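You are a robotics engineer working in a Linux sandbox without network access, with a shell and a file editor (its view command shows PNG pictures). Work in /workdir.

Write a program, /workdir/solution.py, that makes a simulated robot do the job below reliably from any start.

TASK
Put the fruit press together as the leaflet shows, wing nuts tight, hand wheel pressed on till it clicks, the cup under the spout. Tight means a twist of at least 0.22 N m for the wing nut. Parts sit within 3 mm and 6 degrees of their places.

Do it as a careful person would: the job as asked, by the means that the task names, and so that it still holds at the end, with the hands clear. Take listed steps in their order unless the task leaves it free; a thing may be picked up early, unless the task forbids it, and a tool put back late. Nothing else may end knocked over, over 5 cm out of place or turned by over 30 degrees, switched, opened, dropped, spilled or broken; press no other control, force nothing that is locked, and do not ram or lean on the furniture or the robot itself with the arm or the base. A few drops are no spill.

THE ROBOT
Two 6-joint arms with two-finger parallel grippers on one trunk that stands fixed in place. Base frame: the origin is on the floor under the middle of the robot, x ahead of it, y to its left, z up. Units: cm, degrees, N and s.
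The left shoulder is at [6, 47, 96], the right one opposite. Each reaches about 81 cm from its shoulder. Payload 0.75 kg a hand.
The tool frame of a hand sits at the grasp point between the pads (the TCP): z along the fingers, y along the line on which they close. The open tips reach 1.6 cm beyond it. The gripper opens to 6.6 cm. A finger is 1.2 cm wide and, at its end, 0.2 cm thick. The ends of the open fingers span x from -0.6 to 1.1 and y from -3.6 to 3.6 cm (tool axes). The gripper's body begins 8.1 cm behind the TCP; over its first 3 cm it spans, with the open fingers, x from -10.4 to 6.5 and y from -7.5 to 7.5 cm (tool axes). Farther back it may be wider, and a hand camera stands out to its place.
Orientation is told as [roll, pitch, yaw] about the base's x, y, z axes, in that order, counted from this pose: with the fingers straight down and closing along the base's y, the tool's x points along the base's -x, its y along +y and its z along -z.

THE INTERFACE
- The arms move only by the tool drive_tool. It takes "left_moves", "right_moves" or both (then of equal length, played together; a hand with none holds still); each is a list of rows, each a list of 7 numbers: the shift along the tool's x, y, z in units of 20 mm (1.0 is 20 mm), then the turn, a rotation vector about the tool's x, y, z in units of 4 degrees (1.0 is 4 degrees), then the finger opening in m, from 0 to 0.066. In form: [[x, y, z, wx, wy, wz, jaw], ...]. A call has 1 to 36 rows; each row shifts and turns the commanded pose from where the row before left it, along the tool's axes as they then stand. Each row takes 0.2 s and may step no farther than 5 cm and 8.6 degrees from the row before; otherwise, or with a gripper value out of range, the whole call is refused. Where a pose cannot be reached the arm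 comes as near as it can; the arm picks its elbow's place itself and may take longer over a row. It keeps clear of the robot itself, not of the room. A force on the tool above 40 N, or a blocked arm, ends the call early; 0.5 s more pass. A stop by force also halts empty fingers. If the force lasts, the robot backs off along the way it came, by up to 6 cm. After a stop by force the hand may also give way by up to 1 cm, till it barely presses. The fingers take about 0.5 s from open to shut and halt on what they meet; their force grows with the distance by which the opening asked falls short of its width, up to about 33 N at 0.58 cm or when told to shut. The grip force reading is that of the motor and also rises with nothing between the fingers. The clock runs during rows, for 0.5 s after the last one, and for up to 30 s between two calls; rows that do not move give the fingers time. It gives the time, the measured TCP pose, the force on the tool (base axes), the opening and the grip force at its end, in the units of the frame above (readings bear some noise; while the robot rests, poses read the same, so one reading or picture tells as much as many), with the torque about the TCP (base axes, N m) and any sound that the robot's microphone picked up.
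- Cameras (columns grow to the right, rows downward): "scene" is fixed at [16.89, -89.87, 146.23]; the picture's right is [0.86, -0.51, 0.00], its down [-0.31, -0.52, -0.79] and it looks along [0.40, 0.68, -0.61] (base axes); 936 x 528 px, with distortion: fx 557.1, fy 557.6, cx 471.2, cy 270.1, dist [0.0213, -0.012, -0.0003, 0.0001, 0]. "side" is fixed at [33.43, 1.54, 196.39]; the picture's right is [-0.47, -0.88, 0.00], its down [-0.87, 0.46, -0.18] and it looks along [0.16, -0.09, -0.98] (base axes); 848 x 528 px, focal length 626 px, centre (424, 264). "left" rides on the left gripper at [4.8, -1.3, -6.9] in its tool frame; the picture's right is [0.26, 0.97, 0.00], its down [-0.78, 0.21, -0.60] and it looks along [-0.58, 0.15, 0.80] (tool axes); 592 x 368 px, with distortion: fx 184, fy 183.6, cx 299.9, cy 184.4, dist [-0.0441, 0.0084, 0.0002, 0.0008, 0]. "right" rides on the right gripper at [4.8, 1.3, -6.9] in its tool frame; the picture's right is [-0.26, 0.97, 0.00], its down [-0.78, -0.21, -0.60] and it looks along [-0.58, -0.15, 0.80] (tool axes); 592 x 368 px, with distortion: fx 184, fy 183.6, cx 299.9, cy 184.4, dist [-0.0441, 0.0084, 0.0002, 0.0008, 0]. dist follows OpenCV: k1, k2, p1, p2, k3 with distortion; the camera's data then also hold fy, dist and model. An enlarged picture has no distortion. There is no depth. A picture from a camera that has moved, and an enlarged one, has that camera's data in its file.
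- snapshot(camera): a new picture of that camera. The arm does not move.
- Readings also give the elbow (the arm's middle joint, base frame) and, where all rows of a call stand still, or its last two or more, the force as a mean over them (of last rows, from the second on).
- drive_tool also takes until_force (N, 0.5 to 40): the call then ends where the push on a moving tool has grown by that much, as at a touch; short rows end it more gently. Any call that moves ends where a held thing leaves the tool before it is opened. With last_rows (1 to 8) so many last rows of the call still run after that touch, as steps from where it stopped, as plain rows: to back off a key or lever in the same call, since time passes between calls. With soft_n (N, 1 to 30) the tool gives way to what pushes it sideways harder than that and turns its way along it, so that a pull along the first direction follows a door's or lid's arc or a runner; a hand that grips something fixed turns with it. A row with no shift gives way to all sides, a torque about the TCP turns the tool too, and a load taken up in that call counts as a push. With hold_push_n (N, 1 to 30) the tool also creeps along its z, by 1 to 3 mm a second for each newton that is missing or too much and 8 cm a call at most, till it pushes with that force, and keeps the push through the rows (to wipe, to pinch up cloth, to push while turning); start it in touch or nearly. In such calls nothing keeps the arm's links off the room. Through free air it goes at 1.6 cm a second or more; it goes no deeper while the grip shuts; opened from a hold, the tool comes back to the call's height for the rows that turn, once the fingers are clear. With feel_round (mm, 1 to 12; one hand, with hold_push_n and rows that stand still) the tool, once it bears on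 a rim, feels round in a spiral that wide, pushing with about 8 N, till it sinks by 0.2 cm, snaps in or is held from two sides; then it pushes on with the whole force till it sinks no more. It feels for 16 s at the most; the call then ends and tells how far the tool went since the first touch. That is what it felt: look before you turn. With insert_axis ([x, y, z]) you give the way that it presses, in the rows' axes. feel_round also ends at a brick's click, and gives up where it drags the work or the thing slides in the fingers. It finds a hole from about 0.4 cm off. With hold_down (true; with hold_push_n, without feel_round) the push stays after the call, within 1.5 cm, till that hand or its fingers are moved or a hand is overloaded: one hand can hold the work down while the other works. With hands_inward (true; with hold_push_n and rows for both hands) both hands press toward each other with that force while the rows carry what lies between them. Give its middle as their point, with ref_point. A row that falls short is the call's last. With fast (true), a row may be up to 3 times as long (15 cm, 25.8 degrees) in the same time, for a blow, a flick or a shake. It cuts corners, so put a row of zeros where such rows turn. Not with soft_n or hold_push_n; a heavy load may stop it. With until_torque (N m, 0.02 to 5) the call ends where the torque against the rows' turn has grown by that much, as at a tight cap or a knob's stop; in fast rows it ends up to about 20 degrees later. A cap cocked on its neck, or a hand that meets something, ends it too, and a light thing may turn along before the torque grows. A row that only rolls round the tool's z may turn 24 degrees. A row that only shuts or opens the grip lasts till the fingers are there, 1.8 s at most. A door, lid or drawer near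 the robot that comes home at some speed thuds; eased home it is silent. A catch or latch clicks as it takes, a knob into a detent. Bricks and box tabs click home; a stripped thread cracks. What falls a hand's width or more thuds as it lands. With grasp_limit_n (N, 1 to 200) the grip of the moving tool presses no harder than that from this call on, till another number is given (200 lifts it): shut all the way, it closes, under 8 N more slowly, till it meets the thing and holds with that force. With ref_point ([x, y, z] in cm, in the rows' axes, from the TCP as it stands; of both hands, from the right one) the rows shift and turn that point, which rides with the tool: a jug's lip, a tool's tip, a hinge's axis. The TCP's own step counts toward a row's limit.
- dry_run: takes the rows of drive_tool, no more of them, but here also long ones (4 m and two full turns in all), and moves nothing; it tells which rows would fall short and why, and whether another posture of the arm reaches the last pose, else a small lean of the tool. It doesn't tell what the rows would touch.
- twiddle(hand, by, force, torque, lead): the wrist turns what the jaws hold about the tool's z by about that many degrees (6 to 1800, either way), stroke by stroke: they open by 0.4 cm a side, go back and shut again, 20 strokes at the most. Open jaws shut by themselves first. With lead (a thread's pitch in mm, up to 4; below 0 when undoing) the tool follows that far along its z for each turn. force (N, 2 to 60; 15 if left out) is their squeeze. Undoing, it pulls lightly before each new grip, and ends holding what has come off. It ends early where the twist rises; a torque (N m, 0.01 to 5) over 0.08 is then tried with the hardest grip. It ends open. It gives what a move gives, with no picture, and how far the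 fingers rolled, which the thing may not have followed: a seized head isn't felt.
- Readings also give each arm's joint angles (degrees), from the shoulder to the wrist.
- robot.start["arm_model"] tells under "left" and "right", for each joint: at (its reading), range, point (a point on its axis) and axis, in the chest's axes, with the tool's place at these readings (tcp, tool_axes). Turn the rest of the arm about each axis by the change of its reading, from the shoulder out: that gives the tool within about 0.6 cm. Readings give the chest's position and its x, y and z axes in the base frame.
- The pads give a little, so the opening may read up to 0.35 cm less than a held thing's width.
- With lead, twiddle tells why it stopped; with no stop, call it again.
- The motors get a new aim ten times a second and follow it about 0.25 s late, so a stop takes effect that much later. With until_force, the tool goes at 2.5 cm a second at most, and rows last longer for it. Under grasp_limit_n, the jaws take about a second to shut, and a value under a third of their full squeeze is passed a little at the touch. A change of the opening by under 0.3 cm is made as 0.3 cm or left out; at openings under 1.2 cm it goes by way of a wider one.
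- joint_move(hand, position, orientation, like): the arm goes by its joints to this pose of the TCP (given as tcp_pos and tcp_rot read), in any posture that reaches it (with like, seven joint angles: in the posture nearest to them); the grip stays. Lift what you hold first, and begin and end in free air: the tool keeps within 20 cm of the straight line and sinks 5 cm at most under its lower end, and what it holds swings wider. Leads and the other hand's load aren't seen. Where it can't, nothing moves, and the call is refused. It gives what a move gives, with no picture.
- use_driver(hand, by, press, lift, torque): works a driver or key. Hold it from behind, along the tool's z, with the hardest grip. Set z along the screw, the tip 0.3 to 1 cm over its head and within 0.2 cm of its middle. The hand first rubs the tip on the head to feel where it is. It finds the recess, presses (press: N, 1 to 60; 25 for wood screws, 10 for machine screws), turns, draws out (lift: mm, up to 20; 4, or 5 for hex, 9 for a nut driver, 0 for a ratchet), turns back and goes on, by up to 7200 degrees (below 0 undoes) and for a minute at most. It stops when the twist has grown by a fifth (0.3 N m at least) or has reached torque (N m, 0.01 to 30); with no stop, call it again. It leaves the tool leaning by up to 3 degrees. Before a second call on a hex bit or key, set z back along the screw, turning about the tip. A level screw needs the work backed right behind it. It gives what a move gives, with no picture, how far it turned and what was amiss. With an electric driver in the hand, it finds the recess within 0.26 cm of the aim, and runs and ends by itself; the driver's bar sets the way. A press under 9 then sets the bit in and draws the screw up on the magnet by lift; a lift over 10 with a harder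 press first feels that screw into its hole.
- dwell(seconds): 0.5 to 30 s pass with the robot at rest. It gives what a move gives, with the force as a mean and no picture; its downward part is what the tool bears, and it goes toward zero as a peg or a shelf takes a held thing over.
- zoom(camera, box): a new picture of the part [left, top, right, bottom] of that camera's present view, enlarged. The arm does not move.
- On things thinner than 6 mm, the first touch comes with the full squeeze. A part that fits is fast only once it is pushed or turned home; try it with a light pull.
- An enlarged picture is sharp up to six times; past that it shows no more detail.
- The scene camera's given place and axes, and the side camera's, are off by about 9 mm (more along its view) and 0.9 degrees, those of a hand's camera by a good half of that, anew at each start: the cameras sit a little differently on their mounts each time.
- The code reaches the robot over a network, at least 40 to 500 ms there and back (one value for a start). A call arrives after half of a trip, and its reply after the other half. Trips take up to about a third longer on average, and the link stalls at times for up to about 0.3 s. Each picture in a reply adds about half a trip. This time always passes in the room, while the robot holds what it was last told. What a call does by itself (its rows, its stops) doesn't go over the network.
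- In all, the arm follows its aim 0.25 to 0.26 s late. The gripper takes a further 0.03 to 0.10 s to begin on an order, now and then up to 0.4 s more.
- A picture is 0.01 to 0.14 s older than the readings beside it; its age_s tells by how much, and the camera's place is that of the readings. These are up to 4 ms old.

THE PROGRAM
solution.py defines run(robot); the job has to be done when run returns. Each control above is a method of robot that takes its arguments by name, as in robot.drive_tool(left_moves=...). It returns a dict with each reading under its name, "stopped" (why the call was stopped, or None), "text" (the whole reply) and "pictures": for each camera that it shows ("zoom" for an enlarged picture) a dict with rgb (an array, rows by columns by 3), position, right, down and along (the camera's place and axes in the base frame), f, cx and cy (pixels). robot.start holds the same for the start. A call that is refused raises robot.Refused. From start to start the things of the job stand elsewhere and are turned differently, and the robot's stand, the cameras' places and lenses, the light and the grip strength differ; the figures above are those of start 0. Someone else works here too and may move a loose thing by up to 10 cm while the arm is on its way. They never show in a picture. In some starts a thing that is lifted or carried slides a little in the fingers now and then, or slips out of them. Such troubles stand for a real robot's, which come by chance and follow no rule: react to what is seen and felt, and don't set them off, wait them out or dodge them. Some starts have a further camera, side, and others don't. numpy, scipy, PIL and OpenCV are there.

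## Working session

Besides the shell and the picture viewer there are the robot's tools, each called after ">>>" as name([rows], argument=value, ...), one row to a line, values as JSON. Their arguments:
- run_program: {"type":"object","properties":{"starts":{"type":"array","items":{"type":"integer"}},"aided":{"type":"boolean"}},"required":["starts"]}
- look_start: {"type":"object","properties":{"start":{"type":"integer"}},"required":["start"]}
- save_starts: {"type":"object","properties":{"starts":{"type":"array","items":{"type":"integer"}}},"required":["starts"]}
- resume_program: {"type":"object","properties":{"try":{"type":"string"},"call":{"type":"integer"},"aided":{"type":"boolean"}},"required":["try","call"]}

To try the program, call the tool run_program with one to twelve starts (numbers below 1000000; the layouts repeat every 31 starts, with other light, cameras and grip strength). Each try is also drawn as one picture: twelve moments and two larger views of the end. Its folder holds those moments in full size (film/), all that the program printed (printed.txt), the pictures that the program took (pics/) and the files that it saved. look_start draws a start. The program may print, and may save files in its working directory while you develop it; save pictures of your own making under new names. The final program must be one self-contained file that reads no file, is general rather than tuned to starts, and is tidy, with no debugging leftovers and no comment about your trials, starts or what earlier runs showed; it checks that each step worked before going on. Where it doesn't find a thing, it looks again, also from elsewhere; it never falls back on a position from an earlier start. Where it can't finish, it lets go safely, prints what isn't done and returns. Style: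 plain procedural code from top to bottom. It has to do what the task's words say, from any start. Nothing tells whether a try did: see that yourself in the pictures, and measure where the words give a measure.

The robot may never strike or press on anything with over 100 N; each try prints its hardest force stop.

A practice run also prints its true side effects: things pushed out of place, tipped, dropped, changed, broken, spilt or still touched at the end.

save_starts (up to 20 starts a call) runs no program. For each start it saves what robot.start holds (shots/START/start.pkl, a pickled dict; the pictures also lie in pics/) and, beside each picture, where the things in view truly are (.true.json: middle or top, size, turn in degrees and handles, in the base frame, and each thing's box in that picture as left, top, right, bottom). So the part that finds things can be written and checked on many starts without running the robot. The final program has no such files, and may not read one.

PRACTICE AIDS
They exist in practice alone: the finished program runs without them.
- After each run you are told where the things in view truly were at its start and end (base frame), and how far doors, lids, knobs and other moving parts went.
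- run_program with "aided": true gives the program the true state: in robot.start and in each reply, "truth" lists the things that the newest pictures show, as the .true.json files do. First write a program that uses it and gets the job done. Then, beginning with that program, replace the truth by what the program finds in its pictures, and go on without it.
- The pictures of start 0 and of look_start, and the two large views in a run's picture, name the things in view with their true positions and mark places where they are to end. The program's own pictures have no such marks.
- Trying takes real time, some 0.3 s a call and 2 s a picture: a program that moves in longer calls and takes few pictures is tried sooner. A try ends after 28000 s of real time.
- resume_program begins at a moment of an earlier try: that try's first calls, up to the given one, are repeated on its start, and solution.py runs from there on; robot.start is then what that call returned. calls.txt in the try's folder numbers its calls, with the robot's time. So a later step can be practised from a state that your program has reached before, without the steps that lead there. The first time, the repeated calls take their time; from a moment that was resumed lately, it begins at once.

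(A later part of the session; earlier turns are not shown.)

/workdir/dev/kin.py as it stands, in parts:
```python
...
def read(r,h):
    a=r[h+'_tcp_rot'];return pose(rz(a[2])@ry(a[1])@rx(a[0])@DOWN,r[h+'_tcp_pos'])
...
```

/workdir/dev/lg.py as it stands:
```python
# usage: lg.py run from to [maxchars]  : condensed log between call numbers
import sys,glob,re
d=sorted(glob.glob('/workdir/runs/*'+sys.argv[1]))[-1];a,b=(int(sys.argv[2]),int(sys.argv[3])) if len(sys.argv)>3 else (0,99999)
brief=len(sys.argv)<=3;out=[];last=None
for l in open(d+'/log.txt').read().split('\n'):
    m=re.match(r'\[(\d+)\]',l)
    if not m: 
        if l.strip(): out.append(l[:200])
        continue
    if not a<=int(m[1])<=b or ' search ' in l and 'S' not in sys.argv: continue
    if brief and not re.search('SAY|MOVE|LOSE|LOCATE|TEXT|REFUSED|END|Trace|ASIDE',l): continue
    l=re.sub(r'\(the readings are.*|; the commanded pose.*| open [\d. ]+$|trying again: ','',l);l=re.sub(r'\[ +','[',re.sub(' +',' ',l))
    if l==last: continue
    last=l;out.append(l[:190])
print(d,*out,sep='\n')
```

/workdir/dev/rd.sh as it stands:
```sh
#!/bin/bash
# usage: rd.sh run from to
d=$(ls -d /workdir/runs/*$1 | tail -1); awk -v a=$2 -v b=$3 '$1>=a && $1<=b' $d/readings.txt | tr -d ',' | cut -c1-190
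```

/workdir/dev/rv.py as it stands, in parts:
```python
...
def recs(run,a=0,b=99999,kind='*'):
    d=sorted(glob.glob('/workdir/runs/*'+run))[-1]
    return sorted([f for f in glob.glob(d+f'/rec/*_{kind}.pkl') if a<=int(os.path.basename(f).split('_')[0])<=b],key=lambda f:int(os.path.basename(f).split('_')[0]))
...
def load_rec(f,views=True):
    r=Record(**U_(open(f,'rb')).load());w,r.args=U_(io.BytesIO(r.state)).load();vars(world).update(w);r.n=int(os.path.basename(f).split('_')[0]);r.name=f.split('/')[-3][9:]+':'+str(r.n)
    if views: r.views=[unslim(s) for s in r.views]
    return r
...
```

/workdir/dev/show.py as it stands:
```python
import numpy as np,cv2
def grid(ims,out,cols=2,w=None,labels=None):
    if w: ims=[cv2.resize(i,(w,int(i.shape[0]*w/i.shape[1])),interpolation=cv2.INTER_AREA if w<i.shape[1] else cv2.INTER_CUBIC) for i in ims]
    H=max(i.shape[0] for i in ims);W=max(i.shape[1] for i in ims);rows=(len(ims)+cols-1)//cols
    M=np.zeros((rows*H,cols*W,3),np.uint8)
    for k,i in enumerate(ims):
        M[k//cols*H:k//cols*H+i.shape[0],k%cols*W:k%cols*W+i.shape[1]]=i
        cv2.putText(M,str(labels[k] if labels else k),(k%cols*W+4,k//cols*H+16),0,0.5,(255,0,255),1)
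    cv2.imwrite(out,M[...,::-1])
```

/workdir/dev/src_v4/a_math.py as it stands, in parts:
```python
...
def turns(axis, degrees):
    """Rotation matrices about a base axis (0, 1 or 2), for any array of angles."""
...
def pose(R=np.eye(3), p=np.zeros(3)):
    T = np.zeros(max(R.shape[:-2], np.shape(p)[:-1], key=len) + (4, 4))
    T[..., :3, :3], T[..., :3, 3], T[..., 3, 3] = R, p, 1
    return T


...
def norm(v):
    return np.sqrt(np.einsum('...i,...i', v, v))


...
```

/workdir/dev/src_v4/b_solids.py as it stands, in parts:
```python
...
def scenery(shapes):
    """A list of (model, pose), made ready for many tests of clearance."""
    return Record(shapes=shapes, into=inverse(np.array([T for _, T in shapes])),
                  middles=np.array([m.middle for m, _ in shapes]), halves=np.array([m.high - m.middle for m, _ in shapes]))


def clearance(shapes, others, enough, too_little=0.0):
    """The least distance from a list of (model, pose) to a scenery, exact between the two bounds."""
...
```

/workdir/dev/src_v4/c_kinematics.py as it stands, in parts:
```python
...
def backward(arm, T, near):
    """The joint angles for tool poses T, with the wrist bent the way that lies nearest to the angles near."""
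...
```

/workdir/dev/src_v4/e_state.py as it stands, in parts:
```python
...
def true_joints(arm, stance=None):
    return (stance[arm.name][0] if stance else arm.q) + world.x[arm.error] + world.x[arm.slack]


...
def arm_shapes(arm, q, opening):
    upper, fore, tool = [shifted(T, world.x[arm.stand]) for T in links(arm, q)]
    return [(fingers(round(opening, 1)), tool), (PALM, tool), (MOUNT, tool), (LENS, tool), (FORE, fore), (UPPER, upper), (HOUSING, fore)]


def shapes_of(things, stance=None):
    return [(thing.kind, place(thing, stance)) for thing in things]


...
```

```bash
cd /workdir/runs; for d in $(grep -l "click" */log.txt | cut -d/ -f1); do for n in $(grep "click [TF]" $d/log.txt | sed 's/\[\([0-9]*\)\].*/\1/'); do echo "$d $(grep "^\[$n\].*click [TF]" $d/log.txt) $(grep -c press_home $d/readings.txt)"; awk -v n=$n '$1<n && $1>n-18 && /press_home/' $d/readings.txt | tr -d ',' | awk '{$2="";$3=""; print}' | cut -c1-110 | (head -1; tail -2); done; done 2>/dev/null | head -90
```

```text
047_start24 [528]   click True 
048_start42 [1131]   click True 11
1121   r [44.97 -0.34 102.22] [-3.9 -22.8 44.4] F [-2.3 -3.2 -3.5] [0.04 -0.08 0.02] 2.46
050_start43 [559]   click False 60
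549   r [54.49 -9.63 102.2] [-1.5 -44.5 13.1] F [-0.9 -0.9 -1.1] [0.04 -0.17 0.04] 2.47
050_start43 [583]   click False 60
573   r [54.52 -9.67 102.2] [-1.2 -43.2 13.3] F [-3.1 -1.8 -1.6] [-0.01 -0.11 0.05] 2.47
050_start43 [609]   click False 60
597   r [54.66 -9.69 102.18] [-0.4 -39.4 12.6] F [-0.5 -0.8 -0.3] [0.01 -0.1 -0.05] 2.47
050_start43 [645]   click False 60
633   r [54.74 -9.75 102.18] [1.2 -35.2 11.6] F [-0.9 -1.0 0.4] [-0.04 -0.03 0.02] 2.47
050_start43 [701]   click True 60
690   r [54.56 -9.75 101.96] [-2.2 -42.9 33.1] F [3.5 2.5 1.1] [0.05 -0.07 -0.01] 2.51
050_start44 [605]   click False 34
593   r [54.09 0.87 102.78] [-4.8 -46.1 36.6] F [1.5 2.5 0.5] [0.02 0.07 -0.01] 2.46
050_start44 [628]   click False 34
618   r [53.94 0.67 102.48] [-4.5 -43.9 36.9] F [6.4 7.5 2.9] [-0.16 0.2 -0.02] 2.46
050_start44 [653]   click False 34
644   r [53.99 0.62 102.42] [-4.0 -41.3 36.6] F [7.9 10.7 2.7] [-0.11 0.04 -0.02] 2.46
050_start46 [632]   click False 48
622   r [50.03 -5.35 102.77] [0.6 -36.3 79.4] F [-3.6 -2.4 -3.9] [0.07 -0.05 0.05] 2.53
050_start46 [659]   click False 48
649   r [50.09 -5.26 102.63] [0.2 -34.3 79.4] F [4.3 4.6 1.5] [-0.02 0.0 -0.03] 2.53
050_start46 [684]   click False 48
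670   r [50.05 -5.12 102.53] [0.6 -32.0 79.1] F [1.5 0.7 -0.8] [0.01 -0.02 -0.04] 2.53
050_start46 [708]   click True 48
698   r [50.02 -5.06 102.37] [0.0 -28.2 79.6] F [6.5 3.5 0.8] [-0.09 0.06 -0.01] 2.48
050_start58 [829]   click False 60
819   r [55.23 -10.61 101.74] [-2.8 -42.2 9.1] F [3.2 3.6 1.7] [-0.09 0.06 0.0] 2.52
050_start58 [856]   click False 60
845   r [55.21 -10.58 101.75] [-1.9 -37.1 8.2] F [-0.7 -1.3 -0.1] [0.07 0.05 0.06] 2.52
050_start58 [879]   click False 60
867   r [55.25 -10.62 101.66] [-1.5 -32.6 8.0] F [7.5 6.5 2.8] [-0.07 0.04 0.02] 2.52
050_start58 [907]   click False 60
895   r [55.32 -10.6 101.59] [-1.7 -29.4 8.1] F [3.8 3.7 2.4] [-0.04 -0.02 -0.03] 2.49
050_start58 [975]   click True 60
965   r [55.29 -10.54 101.66] [-3.0 -31.7 19.9] F [1.3 0.7 0.7] [-0.03 -0.07 0.02] 2.49
```

```bash
cd /workdir/dev; p(){ ./rd.sh $1 $2 $3 | awk '{$2="";$3=substr($3,1,10); print}' | cut -c1-120; }; p 048_start42 1120 1131; echo; p 050_start43 549 559; echo; p 050_start43 690 701; echo;  p 050_start58 819 829; echo; p 050_start58 965 975; echo; p 050_start46 698 708
```

```text
1120  glide<lowe r [45.0 -0.31 102.14] [-3.9 -22.9 44.5] F [7.3 9.7 4.3] [-0.1 0.11 0.06] 2.46
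1121  rest<press r [44.97 -0.34 102.22] [-3.9 -22.8 44.4] F [-2.3 -3.2 -3.5] [0.04 -0.08 0.02] 2.46
1122  press_home r [44.93 -0.35 102.18] [-3.5 -22.6 44.1] F [-0.6 -2.1 -0.5] [0.11 -0.16 0.01] 2.46
1123  press_home r [44.97 -0.38 102.16] [-3.0 -22.5 43.8] F [1.3 -0.9 2.9] [0.06 -0.26 0.03] 2.46
1124  press_home r [44.96 -0.38 102.13] [-2.8 -22.5 43.8] F [1.7 0.3 4.9] [-0.04 -0.38 -0.08] 2.46
1125  press_home r [44.92 -0.39 102.1] [-2.7 -22.4 43.8] F [3.8 2.5 8.0] [0.05 -0.34 -0.06] 2.46
1126  press_home r [44.92 -0.41 102.09] [-2.1 -22.3 43.5] F [4.7 4.0 11.3] [0.08 -0.42 -0.05] 2.5
1127  press_home r [44.92 -0.43 102.07] [-1.7 -22.3 43.3] F [10.3 9.3 17.0] [0.09 -0.31 0.02] 2.5
1128  press_home r [44.95 -0.43 102.07] [-1.5 -22.3 43.2] F [5.1 3.8 15.4] [0.23 -0.45 0.02] 2.5
1129  press_home r [44.93 -0.45 102.04] [-1.4 -22.1 43.1] F [7.6 3.0 17.5] [0.25 -0.46 0.06] 2.5
1130  press_home r [44.91 -0.52 101.82] [-0.8 -21.8 42.7] F [17.3 18.7 27.3] [-0.33 -0.26 -0.11] 2.5
1131  press_home r [44.87 -0.4 101.85] [-2.8 -22.2 43.7] F [1.0 2.2 -5.8] [-0.01 0.28 -0.17] 2.46

549  rest<press r [54.49 -9.63 102.2] [-1.5 -44.5 13.1] F [-0.9 -0.9 -1.1] [0.04 -0.17 0.04] 2.47
550  press_home r [54.47 -9.7 102.23] [-0.1 -43.9 11.8] F [5.8 4.0 6.9] [-0.34 -0.23 0.05] 2.47
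551  press_home r [54.47 -9.75 102.22] [1.5 -43.3 10.3] F [7.2 4.0 10.0] [-0.32 -0.26 0.0] 2.47
552  press_home r [54.46 -9.78 102.17] [2.5 -42.8 9.2] F [7.7 2.2 8.6] [-0.04 -0.46 0.11] 2.47
553  press_home r [54.46 -9.83 102.15] [4.1 -42.0 7.7] F [9.7 3.5 11.9] [0.03 -0.66 0.11] 2.47
554  press_home r [54.48 -9.87 102.13] [5.0 -41.7 6.9] F [12.3 3.4 16.3] [-0.06 -0.64 0.07] 2.47
555  press_home r [54.49 -9.91 102.14] [5.6 -41.4 6.3] F [17.4 8.0 20.1] [-0.45 -0.55 0.0] 2.47
556  press_home r [54.51 -9.94 102.13] [6.3 -41.0 5.8] F [17.1 7.1 23.7] [-0.61 -0.72 -0.02] 2.47
557  press_home r [54.54 -9.97 102.09] [7.1 -40.5 5.1] F [17.0 5.7 24.6] [-0.63 -0.88 0.15] 2.51
558  press_home r [54.56 -9.92 102.22] [7.4 -40.7 5.0] F [-0.3 0.1 2.8] [-0.21 0.08 -0.06] 2.51 stopped in row 4 (right 
559  press_home r [54.51 -9.65 102.89] [0.2 -44.4 11.7] F [1.5 2.9 -1.4] [0.05 0.06 0.02] 2.47

690  rest<press r [54.56 -9.75 101.96] [-2.2 -42.9 33.1] F [3.5 2.5 1.1] [0.05 -0.07 -0.01] 2.51
691  press_home r [54.53 -9.81 101.96] [-1.9 -42.7 32.8] F [7.2 5.8 7.8] [-0.13 -0.14 0.02] 2.51
692  press_home r [54.52 -9.82 101.96] [-1.6 -42.7 32.5] F [7.9 6.8 6.9] [-0.07 -0.35 0.0] 2.51
693  press_home r [54.51 -9.84 101.95] [-1.2 -42.6 32.1] F [9.1 5.9 6.8] [0.11 -0.49 0.05] 2.51
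694  press_home r [54.51 -9.86 101.95] [-0.9 -42.5 31.8] F [11.8 7.2 10.1] [0.06 -0.49 0.05] 2.51
695  press_home r [54.48 -9.9 101.92] [-0.2 -42.2 31.2] F [11.8 8.0 12.3] [0.24 -0.69 0.03] 2.51
696  press_home r [54.48 -9.91 101.91] [-0.1 -42.1 31.1] F [15.1 9.8 15.6] [0.22 -0.69 0.15] 2.51
697  press_home r [54.47 -9.92 101.89] [0.1 -42.0 30.9] F [19.4 13.1 19.2] [0.21 -0.69 0.15] 2.51
698  press_home r [54.2 -10.09 101.5] [0.6 -40.7 30.3] F [15.4 10.3 22.4] [0.16 -0.51 0.08] 2.55
699  press_home r [54.19 -10.11 101.5] [1.1 -40.6 29.8] F [15.1 9.4 21.4] [0.32 -0.8 0.07] 2.51
700  press_home r [54.22 -10.16 101.46] [0.9 -40.5 29.9] F [21.6 13.1 23.4] [-0.08 -0.67 0.1] 2.55
701  press_home r [54.25 -9.97 101.44] [-1.2 -41.3 31.8] F [-2.3 0.2 1.8] [0.03 0.52 0.02] 2.55

819  rest<press r [55.23 -10.61 101.74] [-2.8 -42.2 9.1] F [3.2 3.6 1.7] [-0.09 0.06 0.0] 2.52
820  press_home r [55.16 -10.67 101.77] [-1.1 -41.3 7.4] F [4.7 2.8 6.9] [-0.28 -0.24 -0.02] 2.52
821  press_home r [55.15 -10.71 101.76] [0.0 -40.9 6.4] F [10.0 6.4 10.5] [-0.3 -0.25 -0.04] 2.52
822  press_home r [55.17 -10.75 101.72] [1.3 -40.3 5.1] F [8.0 0.1 10.9] [-0.06 -0.51 0.11] 2.52
823  press_home r [55.17 -10.8 101.69] [2.2 -39.9 4.3] F [12.1 4.3 14.7] [-0.21 -0.51 0.1] 2.52
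824  press_home r [55.17 -10.88 101.66] [3.7 -39.1 2.8] F [12.9 5.3 16.9] [-0.19 -0.57 0.07] 2.52
825  press_home r [55.17 -10.92 101.64] [4.7 -38.6 1.9] F [16.7 5.7 21.7] [-0.39 -0.47 -0.05] 2.52
826  press_home r [55.17 -10.97 101.63] [5.9 -37.9 0.8] F [16.5 4.2 21.6] [-0.04 -0.74 0.14] 2.52
827  press_home r [55.16 -11.0 101.61] [6.7 -37.3 0.3] F [20.1 6.5 27.6] [-0.67 -0.66 0.09] 2.52
828  press_home r [55.21 -10.85 101.92] [7.0 -37.8 0.3] F [4.0 4.5 4.0] [-0.11 0.13 0.05] 2.55 stopped in row 4 (right h
829  press_home r [55.48 -10.87 102.94] [-1.3 -43.2 7.1] F [0.5 -0.7 -1.2] [-0.03 0.1 0.01] 2.52

965  rest<press r [55.29 -10.54 101.66] [-3.0 -31.7 19.9] F [1.3 0.7 0.7] [-0.03 -0.07 0.02] 2.49
966  press_home r [55.18 -10.6 101.66] [-2.3 -31.3 19.3] F [3.6 1.5 4.9] [-0.1 -0.29 0.01] 2.49
967  press_home r [55.17 -10.64 101.64] [-1.3 -31.0 18.6] F [4.7 1.5 7.3] [-0.09 -0.38 -0.01] 2.49
968  press_home r [55.17 -10.65 101.65] [-1.1 -30.9 18.5] F [5.9 2.4 10.2] [-0.12 -0.45 0.11] 2.49
969  press_home r [55.15 -10.68 101.62] [-0.4 -30.6 17.9] F [13.0 7.4 15.7] [-0.3 -0.23 -0.01] 2.49
970  press_home r [55.17 -10.71 101.58] [0.4 -30.2 17.3] F [6.4 1.7 12.3] [0.04 -0.51 0.0] 2.49
971  press_home r [55.14 -10.74 101.56] [0.8 -30.1 17.0] F [19.2 10.3 20.4] [-0.25 -0.17 -0.01] 2.49
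972  press_home r [55.02 -10.79 101.47] [1.7 -29.4 16.3] F [9.3 2.5 17.8] [0.07 -0.52 -0.01] 2.52
973  press_home r [54.96 -10.85 101.38] [2.5 -28.7 15.6] F [7.8 0.6 20.7] [0.15 -0.51 0.0] 2.49
974  press_home r [54.94 -10.88 101.27] [3.1 -28.4 15.1] F [14.7 5.2 23.3] [-0.26 -0.38 -0.13] 2.52
975  press_home r [54.99 -10.62 101.23] [-2.5 -30.5 19.0] F [0.4 0.3 -3.1] [0.04 0.34 -0.11] 2.49

698  rest<press r [50.02 -5.06 102.37] [0.0 -28.2 79.6] F [6.5 3.5 0.8] [-0.09 0.06 -0.01] 2.48
699  press_home r [49.95 -5.1 102.34] [-0.9 -27.4 79.9] F [2.1 3.4 4.8] [0.25 0.1 0.01] 2.48
700  press_home r [49.93 -5.09 102.33] [-1.4 -27.1 80.2] F [5.4 6.6 7.7] [0.16 0.21 0.02] 2.48
701  press_home r [49.91 -5.08 102.29] [-2.4 -26.4 80.8] F [8.2 11.5 12.6] [0.16 0.25 -0.01] 2.48
702  press_home r [49.89 -5.09 102.27] [-2.8 -26.2 81.2] F [5.8 9.6 12.9] [0.2 0.15 -0.05] 2.48
703  press_home r [49.9 -5.08 102.2] [-3.6 -25.5 81.6] F [5.4 10.5 15.0] [0.25 0.07 -0.05] 2.48
704  press_home r [49.87 -5.07 102.16] [-4.4 -24.9 82.1] F [5.8 10.5 18.0] [0.2 0.12 0.03] 2.51
705  press_home r [49.85 -5.07 102.13] [-4.8 -24.2 82.4] F [0.3 7.3 16.3] [0.41 -0.09 -0.05] 2.51
706  press_home r [49.84 -5.07 102.08] [-5.5 -23.6 82.8] F [7.6 14.9 23.8] [0.14 0.11 0.0] 2.51
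707  press_home r [49.79 -5.05 101.96] [-5.9 -23.2 83.0] F [-5.4 -4.5 -5.3] [0.15 0.14 -0.07] 2.55 stopped in row 4 (rig
708  press_home r [49.98 -5.11 102.16] [-0.2 -27.8 79.6] F [9.4 6.6 1.5] [-0.14 -0.03 0.01] 2.48
```

```bash
cd /workdir/dev; p(){ ./rd.sh $1 $2 $3 | awk '{$2="";$3=substr($3,1,22); print}' | cut -c1-135; }; python lg.py 050_start45 124 175 | cut -c1-150; p 050_start45 136 173; echo; python lg.py 050_start36 371 420 | cut -c1-150; p 050_start36 385 402
```

```text
/workdir/runs/050_start45
[124] MOVE yoke left 50 cost 2.3 [61.49 14.85] direct idx 1
[137] held 1.41 [-0.06 0.08 -0.08 -0.22 -0.27 0.14]
[142] seat look True left doubt [0.2 0.15 -0.01] err[0.09 0.03 -0.06] tilt 1/2
[149] seat look True scene left side doubt [0.02 0.01 -0.02] err[0.01 -0. 0.1 ] tilt 3/2
[155] peck True [-0.01 -0.12 -0.11]
[157] TEXT drive_tool stopped in row 1 (left hand): the force on the tool passed its limit at 40 N 
[157] SAY the arm met something on its way
[157] PUT ASIDE
[158] TEXT drive_tool stopped in row 9 (left hand): the held thing left the tool
[158] LOSE yoke [49.32 -8.09 88.86]
[158] SAY the yoke slipped out of the fingers
[161] SAY there is no free way for the arm
[164] SAY there is no free way for the arm
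[167] SAY there is no free way for the arm
[170] SAY there is no free way for the arm
[173] SAY there is no free way for the arm
[173] SAY giving up: the yoke could not be put in its place; not done: the yoke, the left wing nut, the right wing nut, the hand wheel, the cup
[173] END real 745 cpu 141
136  run_up<settle<grasp<ca l [60.73 14.44 81.7] [3.0 -47.1 -72.6] F [-7.6 3.1 2.2] [-0.04 0.0 -0.04] 3.7
137  set_jaws<grasp<carry<i l [60.74 14.46 81.68] [2.7 -46.9 -72.2] F [-1.0 1.7 0.6] [-0.1 0.09 0.0] 1.41
138  draw_out<carry<install l [60.37 14.58 83.66] [1.2 -45.9 -71.3] F [1.5 0.8 -7.9] [0.01 -0.03 -0.05] 1.41
140  sweep<travel<near<deli l [49.3 -9.73 101.34] [4.1 -48.0 -62.9] F [-9.5 10.8 -6.9] [0.1 0.05 0.02] 1.41
141  rest<near<deliver<carr l [49.18 -9.62 101.21] [4.3 -47.5 -63.2] F [-2.4 3.7 -3.5] [-0.04 -0.04 -0.04] 1.41
143  glide<deliver<carry<in l [49.66 -10.13 100.39] [4.0 -46.9 -62.4] F [-7.8 11.5 -2.4] [-0.17 -0.05 -0.08] 1.41
144  run_up<settle<thread_i l [49.57 -10.42 99.36] [3.8 -47.5 -62.6] F [11.9 -15.4 -2.2] [0.09 0.1 0.03] 1.41
145  run_up<settle<thread_i l [49.65 -10.5 100.92] [4.6 -49.1 -63.3] F [11.6 -14.6 -1.1] [0.21 0.11 0.02] 1.41
146  rest<take_aim<thread_i l [49.64 -10.53 100.79] [5.2 -49.1 -64.0] F [3.1 -3.1 -4.0] [-0.03 -0.12 0.0] 1.41
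150  run_up<settle<thread_i l [48.82 -9.64 98.42] [3.1 -42.5 -62.2] F [-3.0 5.6 5.8] [-0.02 0.13 0.03] 1.24
151  run_up<settle<thread_i l [49.29 -9.72 98.39] [2.7 -43.2 -61.1] F [-3.5 6.0 7.8] [0.03 0.53 0.05] 1.26
152  run_up<settle<thread_i l [49.49 -10.24 97.03] [4.9 -43.4 -63.2] F [-0.4 1.8 0.4] [-0.17 0.03 0.04] 1.2
153  run_up<settle<thread_i l [49.42 -10.14 96.98] [4.5 -43.4 -63.1] F [6.9 -6.2 -2.7] [-0.05 -0.14 0.1] 1.2
154  run_up<settle<thread_i l [49.35 -10.01 96.99] [4.0 -43.1 -62.9] F [7.4 -7.9 -4.5] [0.09 0.07 0.06] 1.2
155  run_up<peck<thread_in< l [49.75 -10.49 97.98] [4.2 -45.8 -62.7] F [9.2 -9.6 -5.4] [0.34 0.44 -0.03] 1.24
156  glide<lower<thread_in< l [49.88 -10.67 98.16] [5.1 -46.8 -63.9] F [14.6 -17.6 0.0] [0.62 0.3 -0.02] 1.2
157  glide<lower<thread_in< l [50.18 -10.68 98.24] [6.0 -47.4 -64.6] F [-5.2 5.5 -3.6] [-0.02 -0.18 0.07] 1.2 stopped in row 1 (left ha
158  draw_out<put_aside<tid l [49.57 -9.12 97.14] [4.0 -41.0 -62.0] F [5.7 -7.9 0.7] [0.08 0.15 -0.05] 0.0 stopped in row 9 (left hand)

/workdir/runs/050_start36
[371] LOCATE nut True [33.46 5.7 74.84]
[371] MOVE nut right 70w^ cost 5.1 [33.46 5.7 ] direct idx 18
[376] nut pose [33.46 5.7 74.84] lean 90 roll 20 yaw -73
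[380] nut pose [33.46 5.69 74.84] lean 90 roll 20 yaw -73
[385] held 3.46 [0.04 -0.12 -0.35 0. 0.53 -0.2 ]
[390] seat look True right doubt [-0.02 0.04 -0.02] 
[396] seat look True scene right side doubt [-0. 0.01 0. ] 
[398] TEXT drive_tool stopped in row 9 (right hand): the force on the tool passed its limit at 40 N 
[398] SAY the arm met something on its way
[398] PUT ASIDE
[403] seat look True right doubt [-0.23 -0.05 -0.08] 
[407] lower True [-0.14 -0.02 -0.07] [-1.5, 0.9, 5.9]
[413] MOVE nut right 70w^ cost 4.9 [64.48 -25.84] direct idx 17
[417] nut pose [64.48 -25.84 74.84] lean 90 roll -20 yaw -80
[417] SAY the nut has shifted
[419] MOVE nut right 80w^ cost 5.2 [64.57 -25.96] direct idx 16
385  shut<grasp<carry<insta r [31.85 4.04 76.04] [-14.0 -17.4 17.0] F [-2.7 -5.3 5.3] [-0.08 0.04 -0.1] 3.46
386  draw_out<carry<install r [31.68 4.04 79.3] [-13.8 -17.0 17.2] F [3.4 9.6 -3.3] [-0.03 -0.03 -0.04] 3.46
388  sweep<travel<near<deli r [51.41 -17.15 99.22] [-2.5 72.2 -62.9] F [2.4 0.9 1.4] [0.04 0.13 0.03] 3.46
389  rest<near<deliver<carr r [51.44 -17.13 99.11] [-2.7 72.2 -63.2] F [-4.4 -0.4 -1.6] [0.08 -0.07 -0.06] 3.46
391  glide<deliver<carry<in r [51.52 -16.95 98.44] [0.1 72.2 -60.5] F [-1.4 0.2 2.2] [-0.07 0.03 0.01] 3.46
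392  run_up<settle<thread_i r [51.52 -16.83 97.25] [-0.6 72.0 -61.1] F [-2.6 -0.8 0.7] [-0.02 0.07 0.01] 3.46
393  rest<take_aim<thread_i r [51.55 -16.84 97.18] [-0.8 72.0 -61.3] F [4.9 0.8 -1.6] [-0.08 0.02 -0.01] 3.46
397  run_up<settle<thread_i r [51.36 -16.9 97.22] [-0.1 71.8 -59.6] F [0.9 0.1 1.1] [0.01 0.09 0.04] 3.46
398  run_up<peck<thread_in< r [51.41 -16.91 96.8] [-1.1 72.2 -60.9] F [-1.9 0.5 0.8] [0.1 -0.04 -0.07] 3.5 stopped in row 9 (right hand
399  draw_out<put_aside<tid r [51.32 -16.89 99.8] [2.9 71.7 -56.6] F [0.5 -0.6 -4.3] [-0.02 -0.11 -0.03] 3.46
400  swing_to<travel<near<d r [51.36 -16.9 99.79] [3.1 71.3 -56.5] F [-5.6 -1.7 -0.8] [-0.01 0.02 -0.07] 3.46
401  sweep<travel<near<deli r [61.84 -26.7 80.35] [10.2 -17.6 5.6] F [0.3 0.4 1.8] [-0.02 0.09 -0.04] 3.46
402  rest<near<deliver<put_ r [61.77 -26.67 80.29] [10.3 -17.4 5.6] F [3.1 2.3 -2.3] [-0.03 0.08 0.0] 3.46
```

```bash
cd /workdir/dev; cat > jq.py <<'E'
# usage: jq.py run from to : joint angles of logged readings
from rv import *
import re
r=load_rec(recs(sys.argv[1])[0],False);d=sorted(glob.glob('/workdir/runs/*'+sys.argv[1]))[-1];last={}
for l in open(d+'/readings.txt'):
    n=int(l.split()[0]);h=l.split()[3];v=[eval(x) for x in re.findall(r'\[[^\]]*\]',l)[:4]];arm=world.arms[h=='l']
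    T=pose(turns(2,v[1][2])@turns(1,v[1][1])@turns(0,v[1][0])@FINGERS_DOWN,v[0]);q=last[h]=backward(arm,T,last.get(h,NEUTRAL))
    if int(sys.argv[2])<=n<=int(sys.argv[3]): builtins.print(n,l.split()[2][:20],h,q.round(1),v[2],'STOP'*('stopped' in l))
E
python jq.py 050_start36 391 399; python jq.py 050_start45 143 152; python jq.py 050_start35 465 473; python jq.py 050_start36 456 466; grep -h "passed its limit" /workdir/runs/0[45]*/readings.txt | awk '{print substr($3,1,28)}' | sort | uniq -c
```

```text
391 glide<deliver<carry< r [ 13.8  51.   50.   69.2 101.1  74.5] [-1.4, 0.2, 2.2] 
392 run_up<settle<thread r [ 14.   51.9  50.5  68.7 100.5  73.3] [-2.6, -0.8, 0.7] 
393 rest<take_aim<thread r [ 14.   52.   50.4  68.7 100.6  73.4] [4.9, 0.8, -1.6] 
397 run_up<settle<thread r [ 14.1  52.2  49.8  68.4 101.4  73.2] [0.9, 0.1, 1.1] 
398 run_up<peck<thread_i r [ 14.   52.5  50.3  68.7 101.1  72.9] [-1.9, 0.5, 0.8] STOP
399 draw_out<put_aside<t r [ 14.1  50.5  47.9  69.  102.5  75.6] [0.5, -0.6, -4.3] 
143 glide<deliver<carry< l [-51.5  54.4  25.2  -4.9  53.6  10.4] [-7.8, 11.5, -2.4] 
144 run_up<settle<thread l [-51.6  53.5  29.3  -5.6  49.9  11. ] [11.9, -15.4, -2.2] 
145 run_up<settle<thread l [-51.6  52.8  28.4  -5.5  49.8  11.2] [11.6, -14.6, -1.1] 
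146 rest<take_aim<thread l [-51.7  52.7  28.9  -5.4  49.3  11.6] [3.1, -3.1, -4.0] 
150 run_up<settle<thread l [-51.8  54.8  26.2  -4.7  56.7  10.2] [-3.0, 5.6, 5.8] 
151 run_up<settle<thread l [-51.6  55.9  24.5  -4.6  56.6   9.5] [-3.5, 6.0, 7.8] 
152 run_up<settle<thread l [-52.   57.4  24.2  -3.5  54.9  10.1] [-0.4, 1.8, 0.4] 
465 sweep<travel<near<ti r [  18.6   19.8  131.4  149.    67.  -169.6] [0.8, 0.8, 1.8] 
466 rest<near<tighten<fa r [  18.7   19.9  130.7  148.5   66.4 -169.7] [-2.7, -1.2, 0.9] 
467 glide<tighten<fasten r [  21.9   24.   122.4  151.6   61.6 -168.7] [-3.2, -2.4, 1.5] 
468 swing<tighten<fasten r [   9.4   41.7   86.1   91.8   89.8 -132.1] [-5.5, -0.5, 1.9] 
469 swing<tighten<fasten r [  11.1   32.9  104.3  108.1   75.7 -143.8] [5.5, 0.2, -4.3] 
470 swing<tighten<fasten r [  16.7   26.3  117.4  133.    65.  -158.2] [4.7, 0.3, -4.0] 
471 swing<tighten<fasten r [  27.1   22.8  124.7  167.5   59.7 -172.7] [4.2, 1.4, -3.7] 
472 set_jaws<tighten<fas r [  27.    22.7  124.4  167.1   58.4 -172.7] [-2.2, -0.9, -0.7] 
473 set_jaws<tighten<fas r [  27.1   22.7  124.1  166.5   57.6 -172.7] [-3.0, -1.5, -1.0] 
457 set_jaws<tighten<fas r [ 20.7  15.3 125.7 140.2  52.5  27.8] [-1.8, -0.8, -1.4] 
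458 sweep<travel<near<ti r [  22.5   22.4  125.1  148.8   65.2 -161.7] [0.7, 0.0, 2.7] 
459 rest<near<tighten<fa r [  22.5   22.5  125.   148.6   64.9 -161.6] [-0.3, -0.9, -1.2] 
460 glide<tighten<fasten r [  25.9   27.   115.8  151.6   59.9 -161.2] [-3.1, -2.0, 1.6] 
461 swing<tighten<fasten r [  14.    45.9   77.2   93.4   90.7 -122.3] [-6.3, 0.3, 2.7] 
462 swing<tighten<fasten r [  15.8   36.    97.6  109.6   75.  -135.1] [6.0, 1.9, -2.8] 
463 swing<tighten<fasten r [  21.8   29.1  111.8  136.1   63.1 -151.9] [5.0, 1.1, -4.2] 
464 swing<tighten<fasten r [  31.5   25.8  118.4  171.6   57.5 -172.5] [5.0, 2.3, -2.9] 
465 set_jaws<tighten<fas r [  31.6   25.8  118.4  171.8   56.7 -172.5] [1.0, 0.1, -2.8] 
466 sweep<travel<near<ti r [  30.6   20.6  128.9  172.    63.2 -172.6] [1.0, 0.4, 3.0] 
      1 glide<lower<thread_in<delive
      2 glide<run_back<let_go<delive
      1 glide<travel<near<deliver<in
      7 glide<travel<near<deliver<pu
      1 glide<travel<park<run<main
      1 glide<travel<park<run<main<g
      1 glide<travel<watch<inspect
     15 press_home<thread_in<deliver
      1 run_up<peck<thread_in<delive
      2 run_up<settle<fetch<install<
      1 run_up<settle<grasp<carry<in
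      1 run_up<settle<thread_in<deli
      2 set_jaws<tighten<fasten<run<
      6 sweep<travel<near<deliver<ca
      1 sweep<travel<near<deliver<pu
      6 swing<tighten<fasten<run
```

```bash
cd /workdir/dev; RAW=1 python rv.py 050_start36 386 397 2 640; python - <<'E'
import sys; sys.argv=['x']
from rv import *
f=recs('050_start36',393,396)[-1];r=load_rec(f,False);arm=world.arms[0];builtins.print(f,arm.q,true_joints(arm))
sh=arm_shapes(arm,true_joints(arm),arm.opening)
for n,s in zip('fingers palm mount lens fore'.split(),sh):
    builtins.print(n,[(t.kind.name,round(clearance([s],scenery(shapes_of([t])),5),2)) for t in world.things if clearance([s],scenery(shapes_of([t])),5)<5], round(clearance([s],scenery(sh[4:5]),9),1))
E
```

```text
/workdir/runs/050_start36/rec/393_look.pkl [ 13.94  51.87  50.66  68.77 100.44  73.23] [14.56 51.9  50.53 66.3  97.   72.07]
fingers [('base', np.float64(1.3)), ('yoke', np.float64(2.22)), ('sleeve', np.float64(3.57)), ('nut', np.float64(-0.04))] 7.1
palm [] -1.8
mount [] 2.1
lens [] 5.8
fore [] -2.0
```

View /workdir/pics/tmp.jpg

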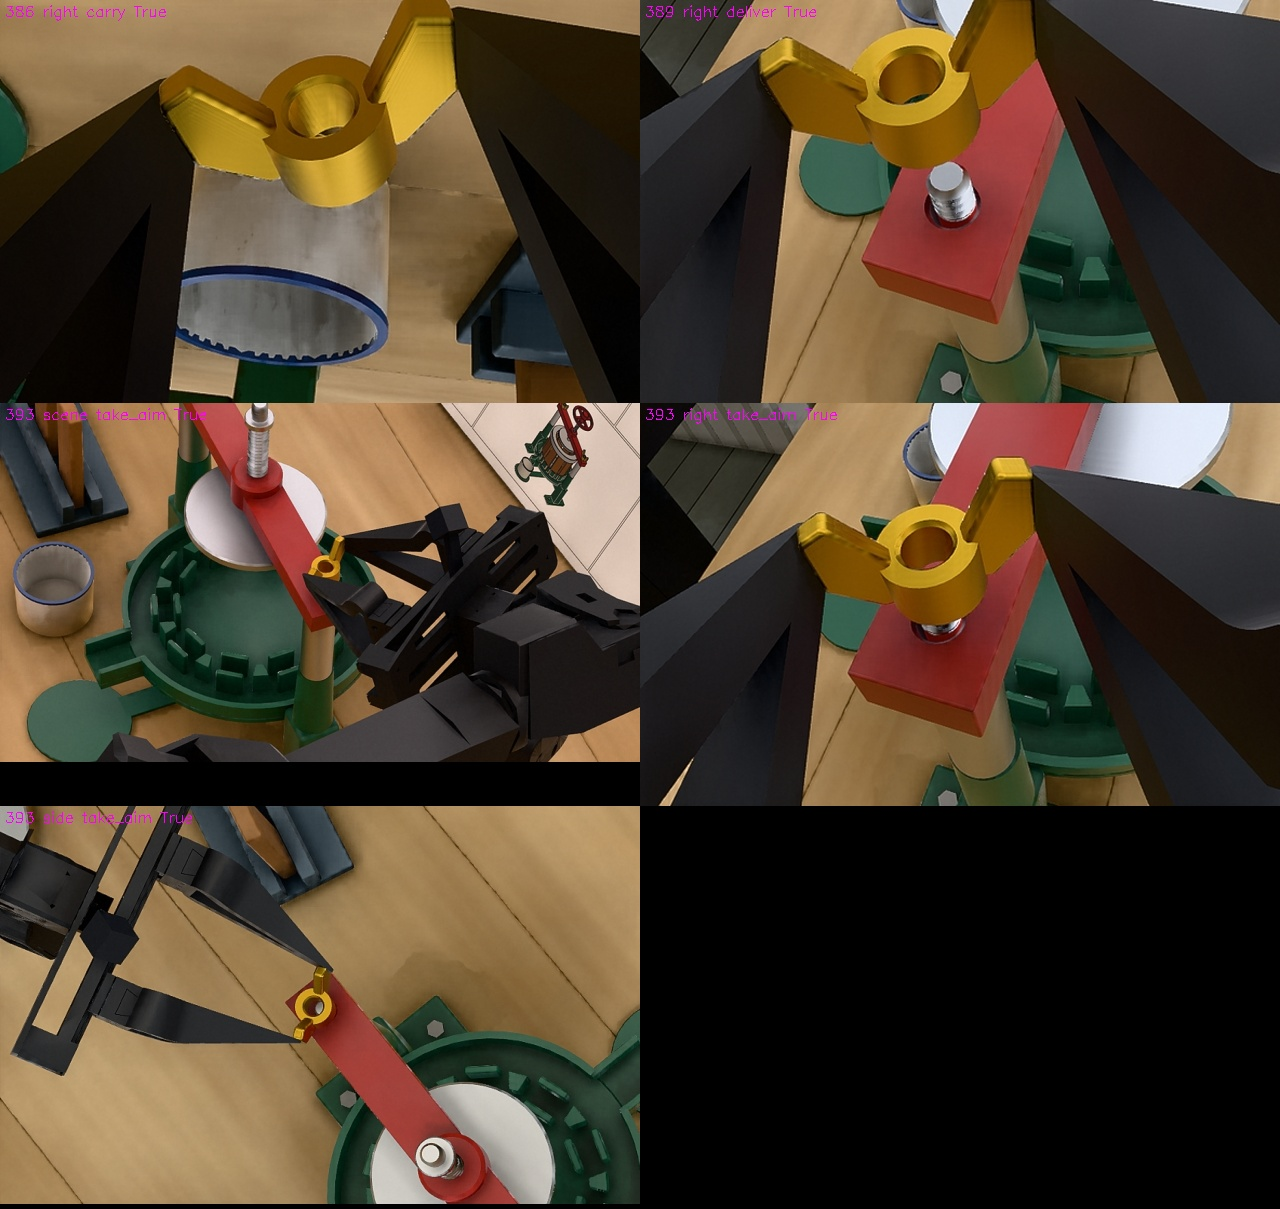

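```bash
cd /workdir/dev; cat > st_load.py <<'E'
import glob,re,collections,numpy as np
R=collections.defaultdict(list)
for d in sorted(glob.glob('/workdir/runs/04[89]*')+glob.glob('/workdir/runs/050*')):
    moves=[(int(m[1]),m[2]) for m in re.finditer(r'\[(\d+)\] MOVE (\w+)',open(d+'/log.txt').read())]
    L=open(d+'/readings.txt').read().split('\n')
    for a,b in zip(L,L[1:]):
        if 'draw_out<carry' in b and 'glide' not in b and 'let_go' not in b:
            n=int(b.split()[0]);kind=[k for m,k in moves if m<n][-1]
            va,vb=[[eval(x) for x in re.findall(r'\[[^\]]*\]',l)[:4]] for l in (a,b)]
            sh=np.array([6,47 if b.split()[3]=='l' else -47]);r=np.linalg.norm(np.array(va[0][:2])-sh)
            R[kind].append((r,vb[0][2]-va[0][2],vb[2][2],vb[1][1]-va[1][1]))
for k,v in R.items():
    v=np.array(v)
    for lo,hi in((0,50),(50,62),(62,90)):
        w=v[(v[:,0]>=lo)&(v[:,0]<hi)]
        if len(w): print(k,lo,len(w),'rise %.2f sd %.2f Fz %.1f dpitch %.1f'%(np.median(w[:,1]),w[:,1].std(),np.median(w[:,2]),np.median(np.abs(w[:,3]))))
E
python st_load.py
```

```text
strainer 0 13 rise 2.76 sd 0.17 Fz -5.8 dpitch 1.0
strainer 50 1 rise 2.98 sd 0.00 Fz -4.0 dpitch 0.8
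strainer 62 2 rise 2.94 sd 0.08 Fz -4.4 dpitch 0.2
stave 0 83 rise 3.03 sd 0.11 Fz -3.8 dpitch 0.3
stave 50 30 rise 2.95 sd 0.13 Fz -4.2 dpitch 0.5
stave 62 7 rise 3.17 sd 0.25 Fz -3.0 dpitch 0.3
hoop 50 2 rise 2.74 sd 0.27 Fz -4.8 dpitch 0.9
hoop 62 1 rise 2.72 sd 0.00 Fz -4.4 dpitch 0.9
sleeve 0 12 rise 2.95 sd 0.14 Fz -4.2 dpitch 0.6
sleeve 50 7 rise 2.94 sd 0.12 Fz -3.8 dpitch 0.6
sleeve 62 8 rise 2.89 sd 0.35 Fz -3.8 dpitch 0.5
yoke 0 1 rise 2.38 sd 0.00 Fz -10.4 dpitch 1.4
yoke 50 5 rise 1.92 sd 0.17 Fz -8.3 dpitch 1.4
yoke 62 14 rise 1.58 sd 0.30 Fz -8.8 dpitch 1.6
nut 0 14 rise 3.05 sd 0.11 Fz -3.8 dpitch 0.3
nut 50 16 rise 3.00 sd 0.15 Fz -3.2 dpitch 0.4
nut 62 1 rise 2.76 sd 0.00 Fz -3.7 dpitch 0.2
wheel 0 4 rise 2.77 sd 0.02 Fz -6.0 dpitch 0.8
wheel 62 2 rise 2.47 sd 0.16 Fz -4.4 dpitch 0.8
cup 0 2 rise 3.17 sd 0.00 Fz -3.8 dpitch 0.6
cup 50 2 rise 2.58 sd 0.59 Fz -4.0 dpitch 0.6
```

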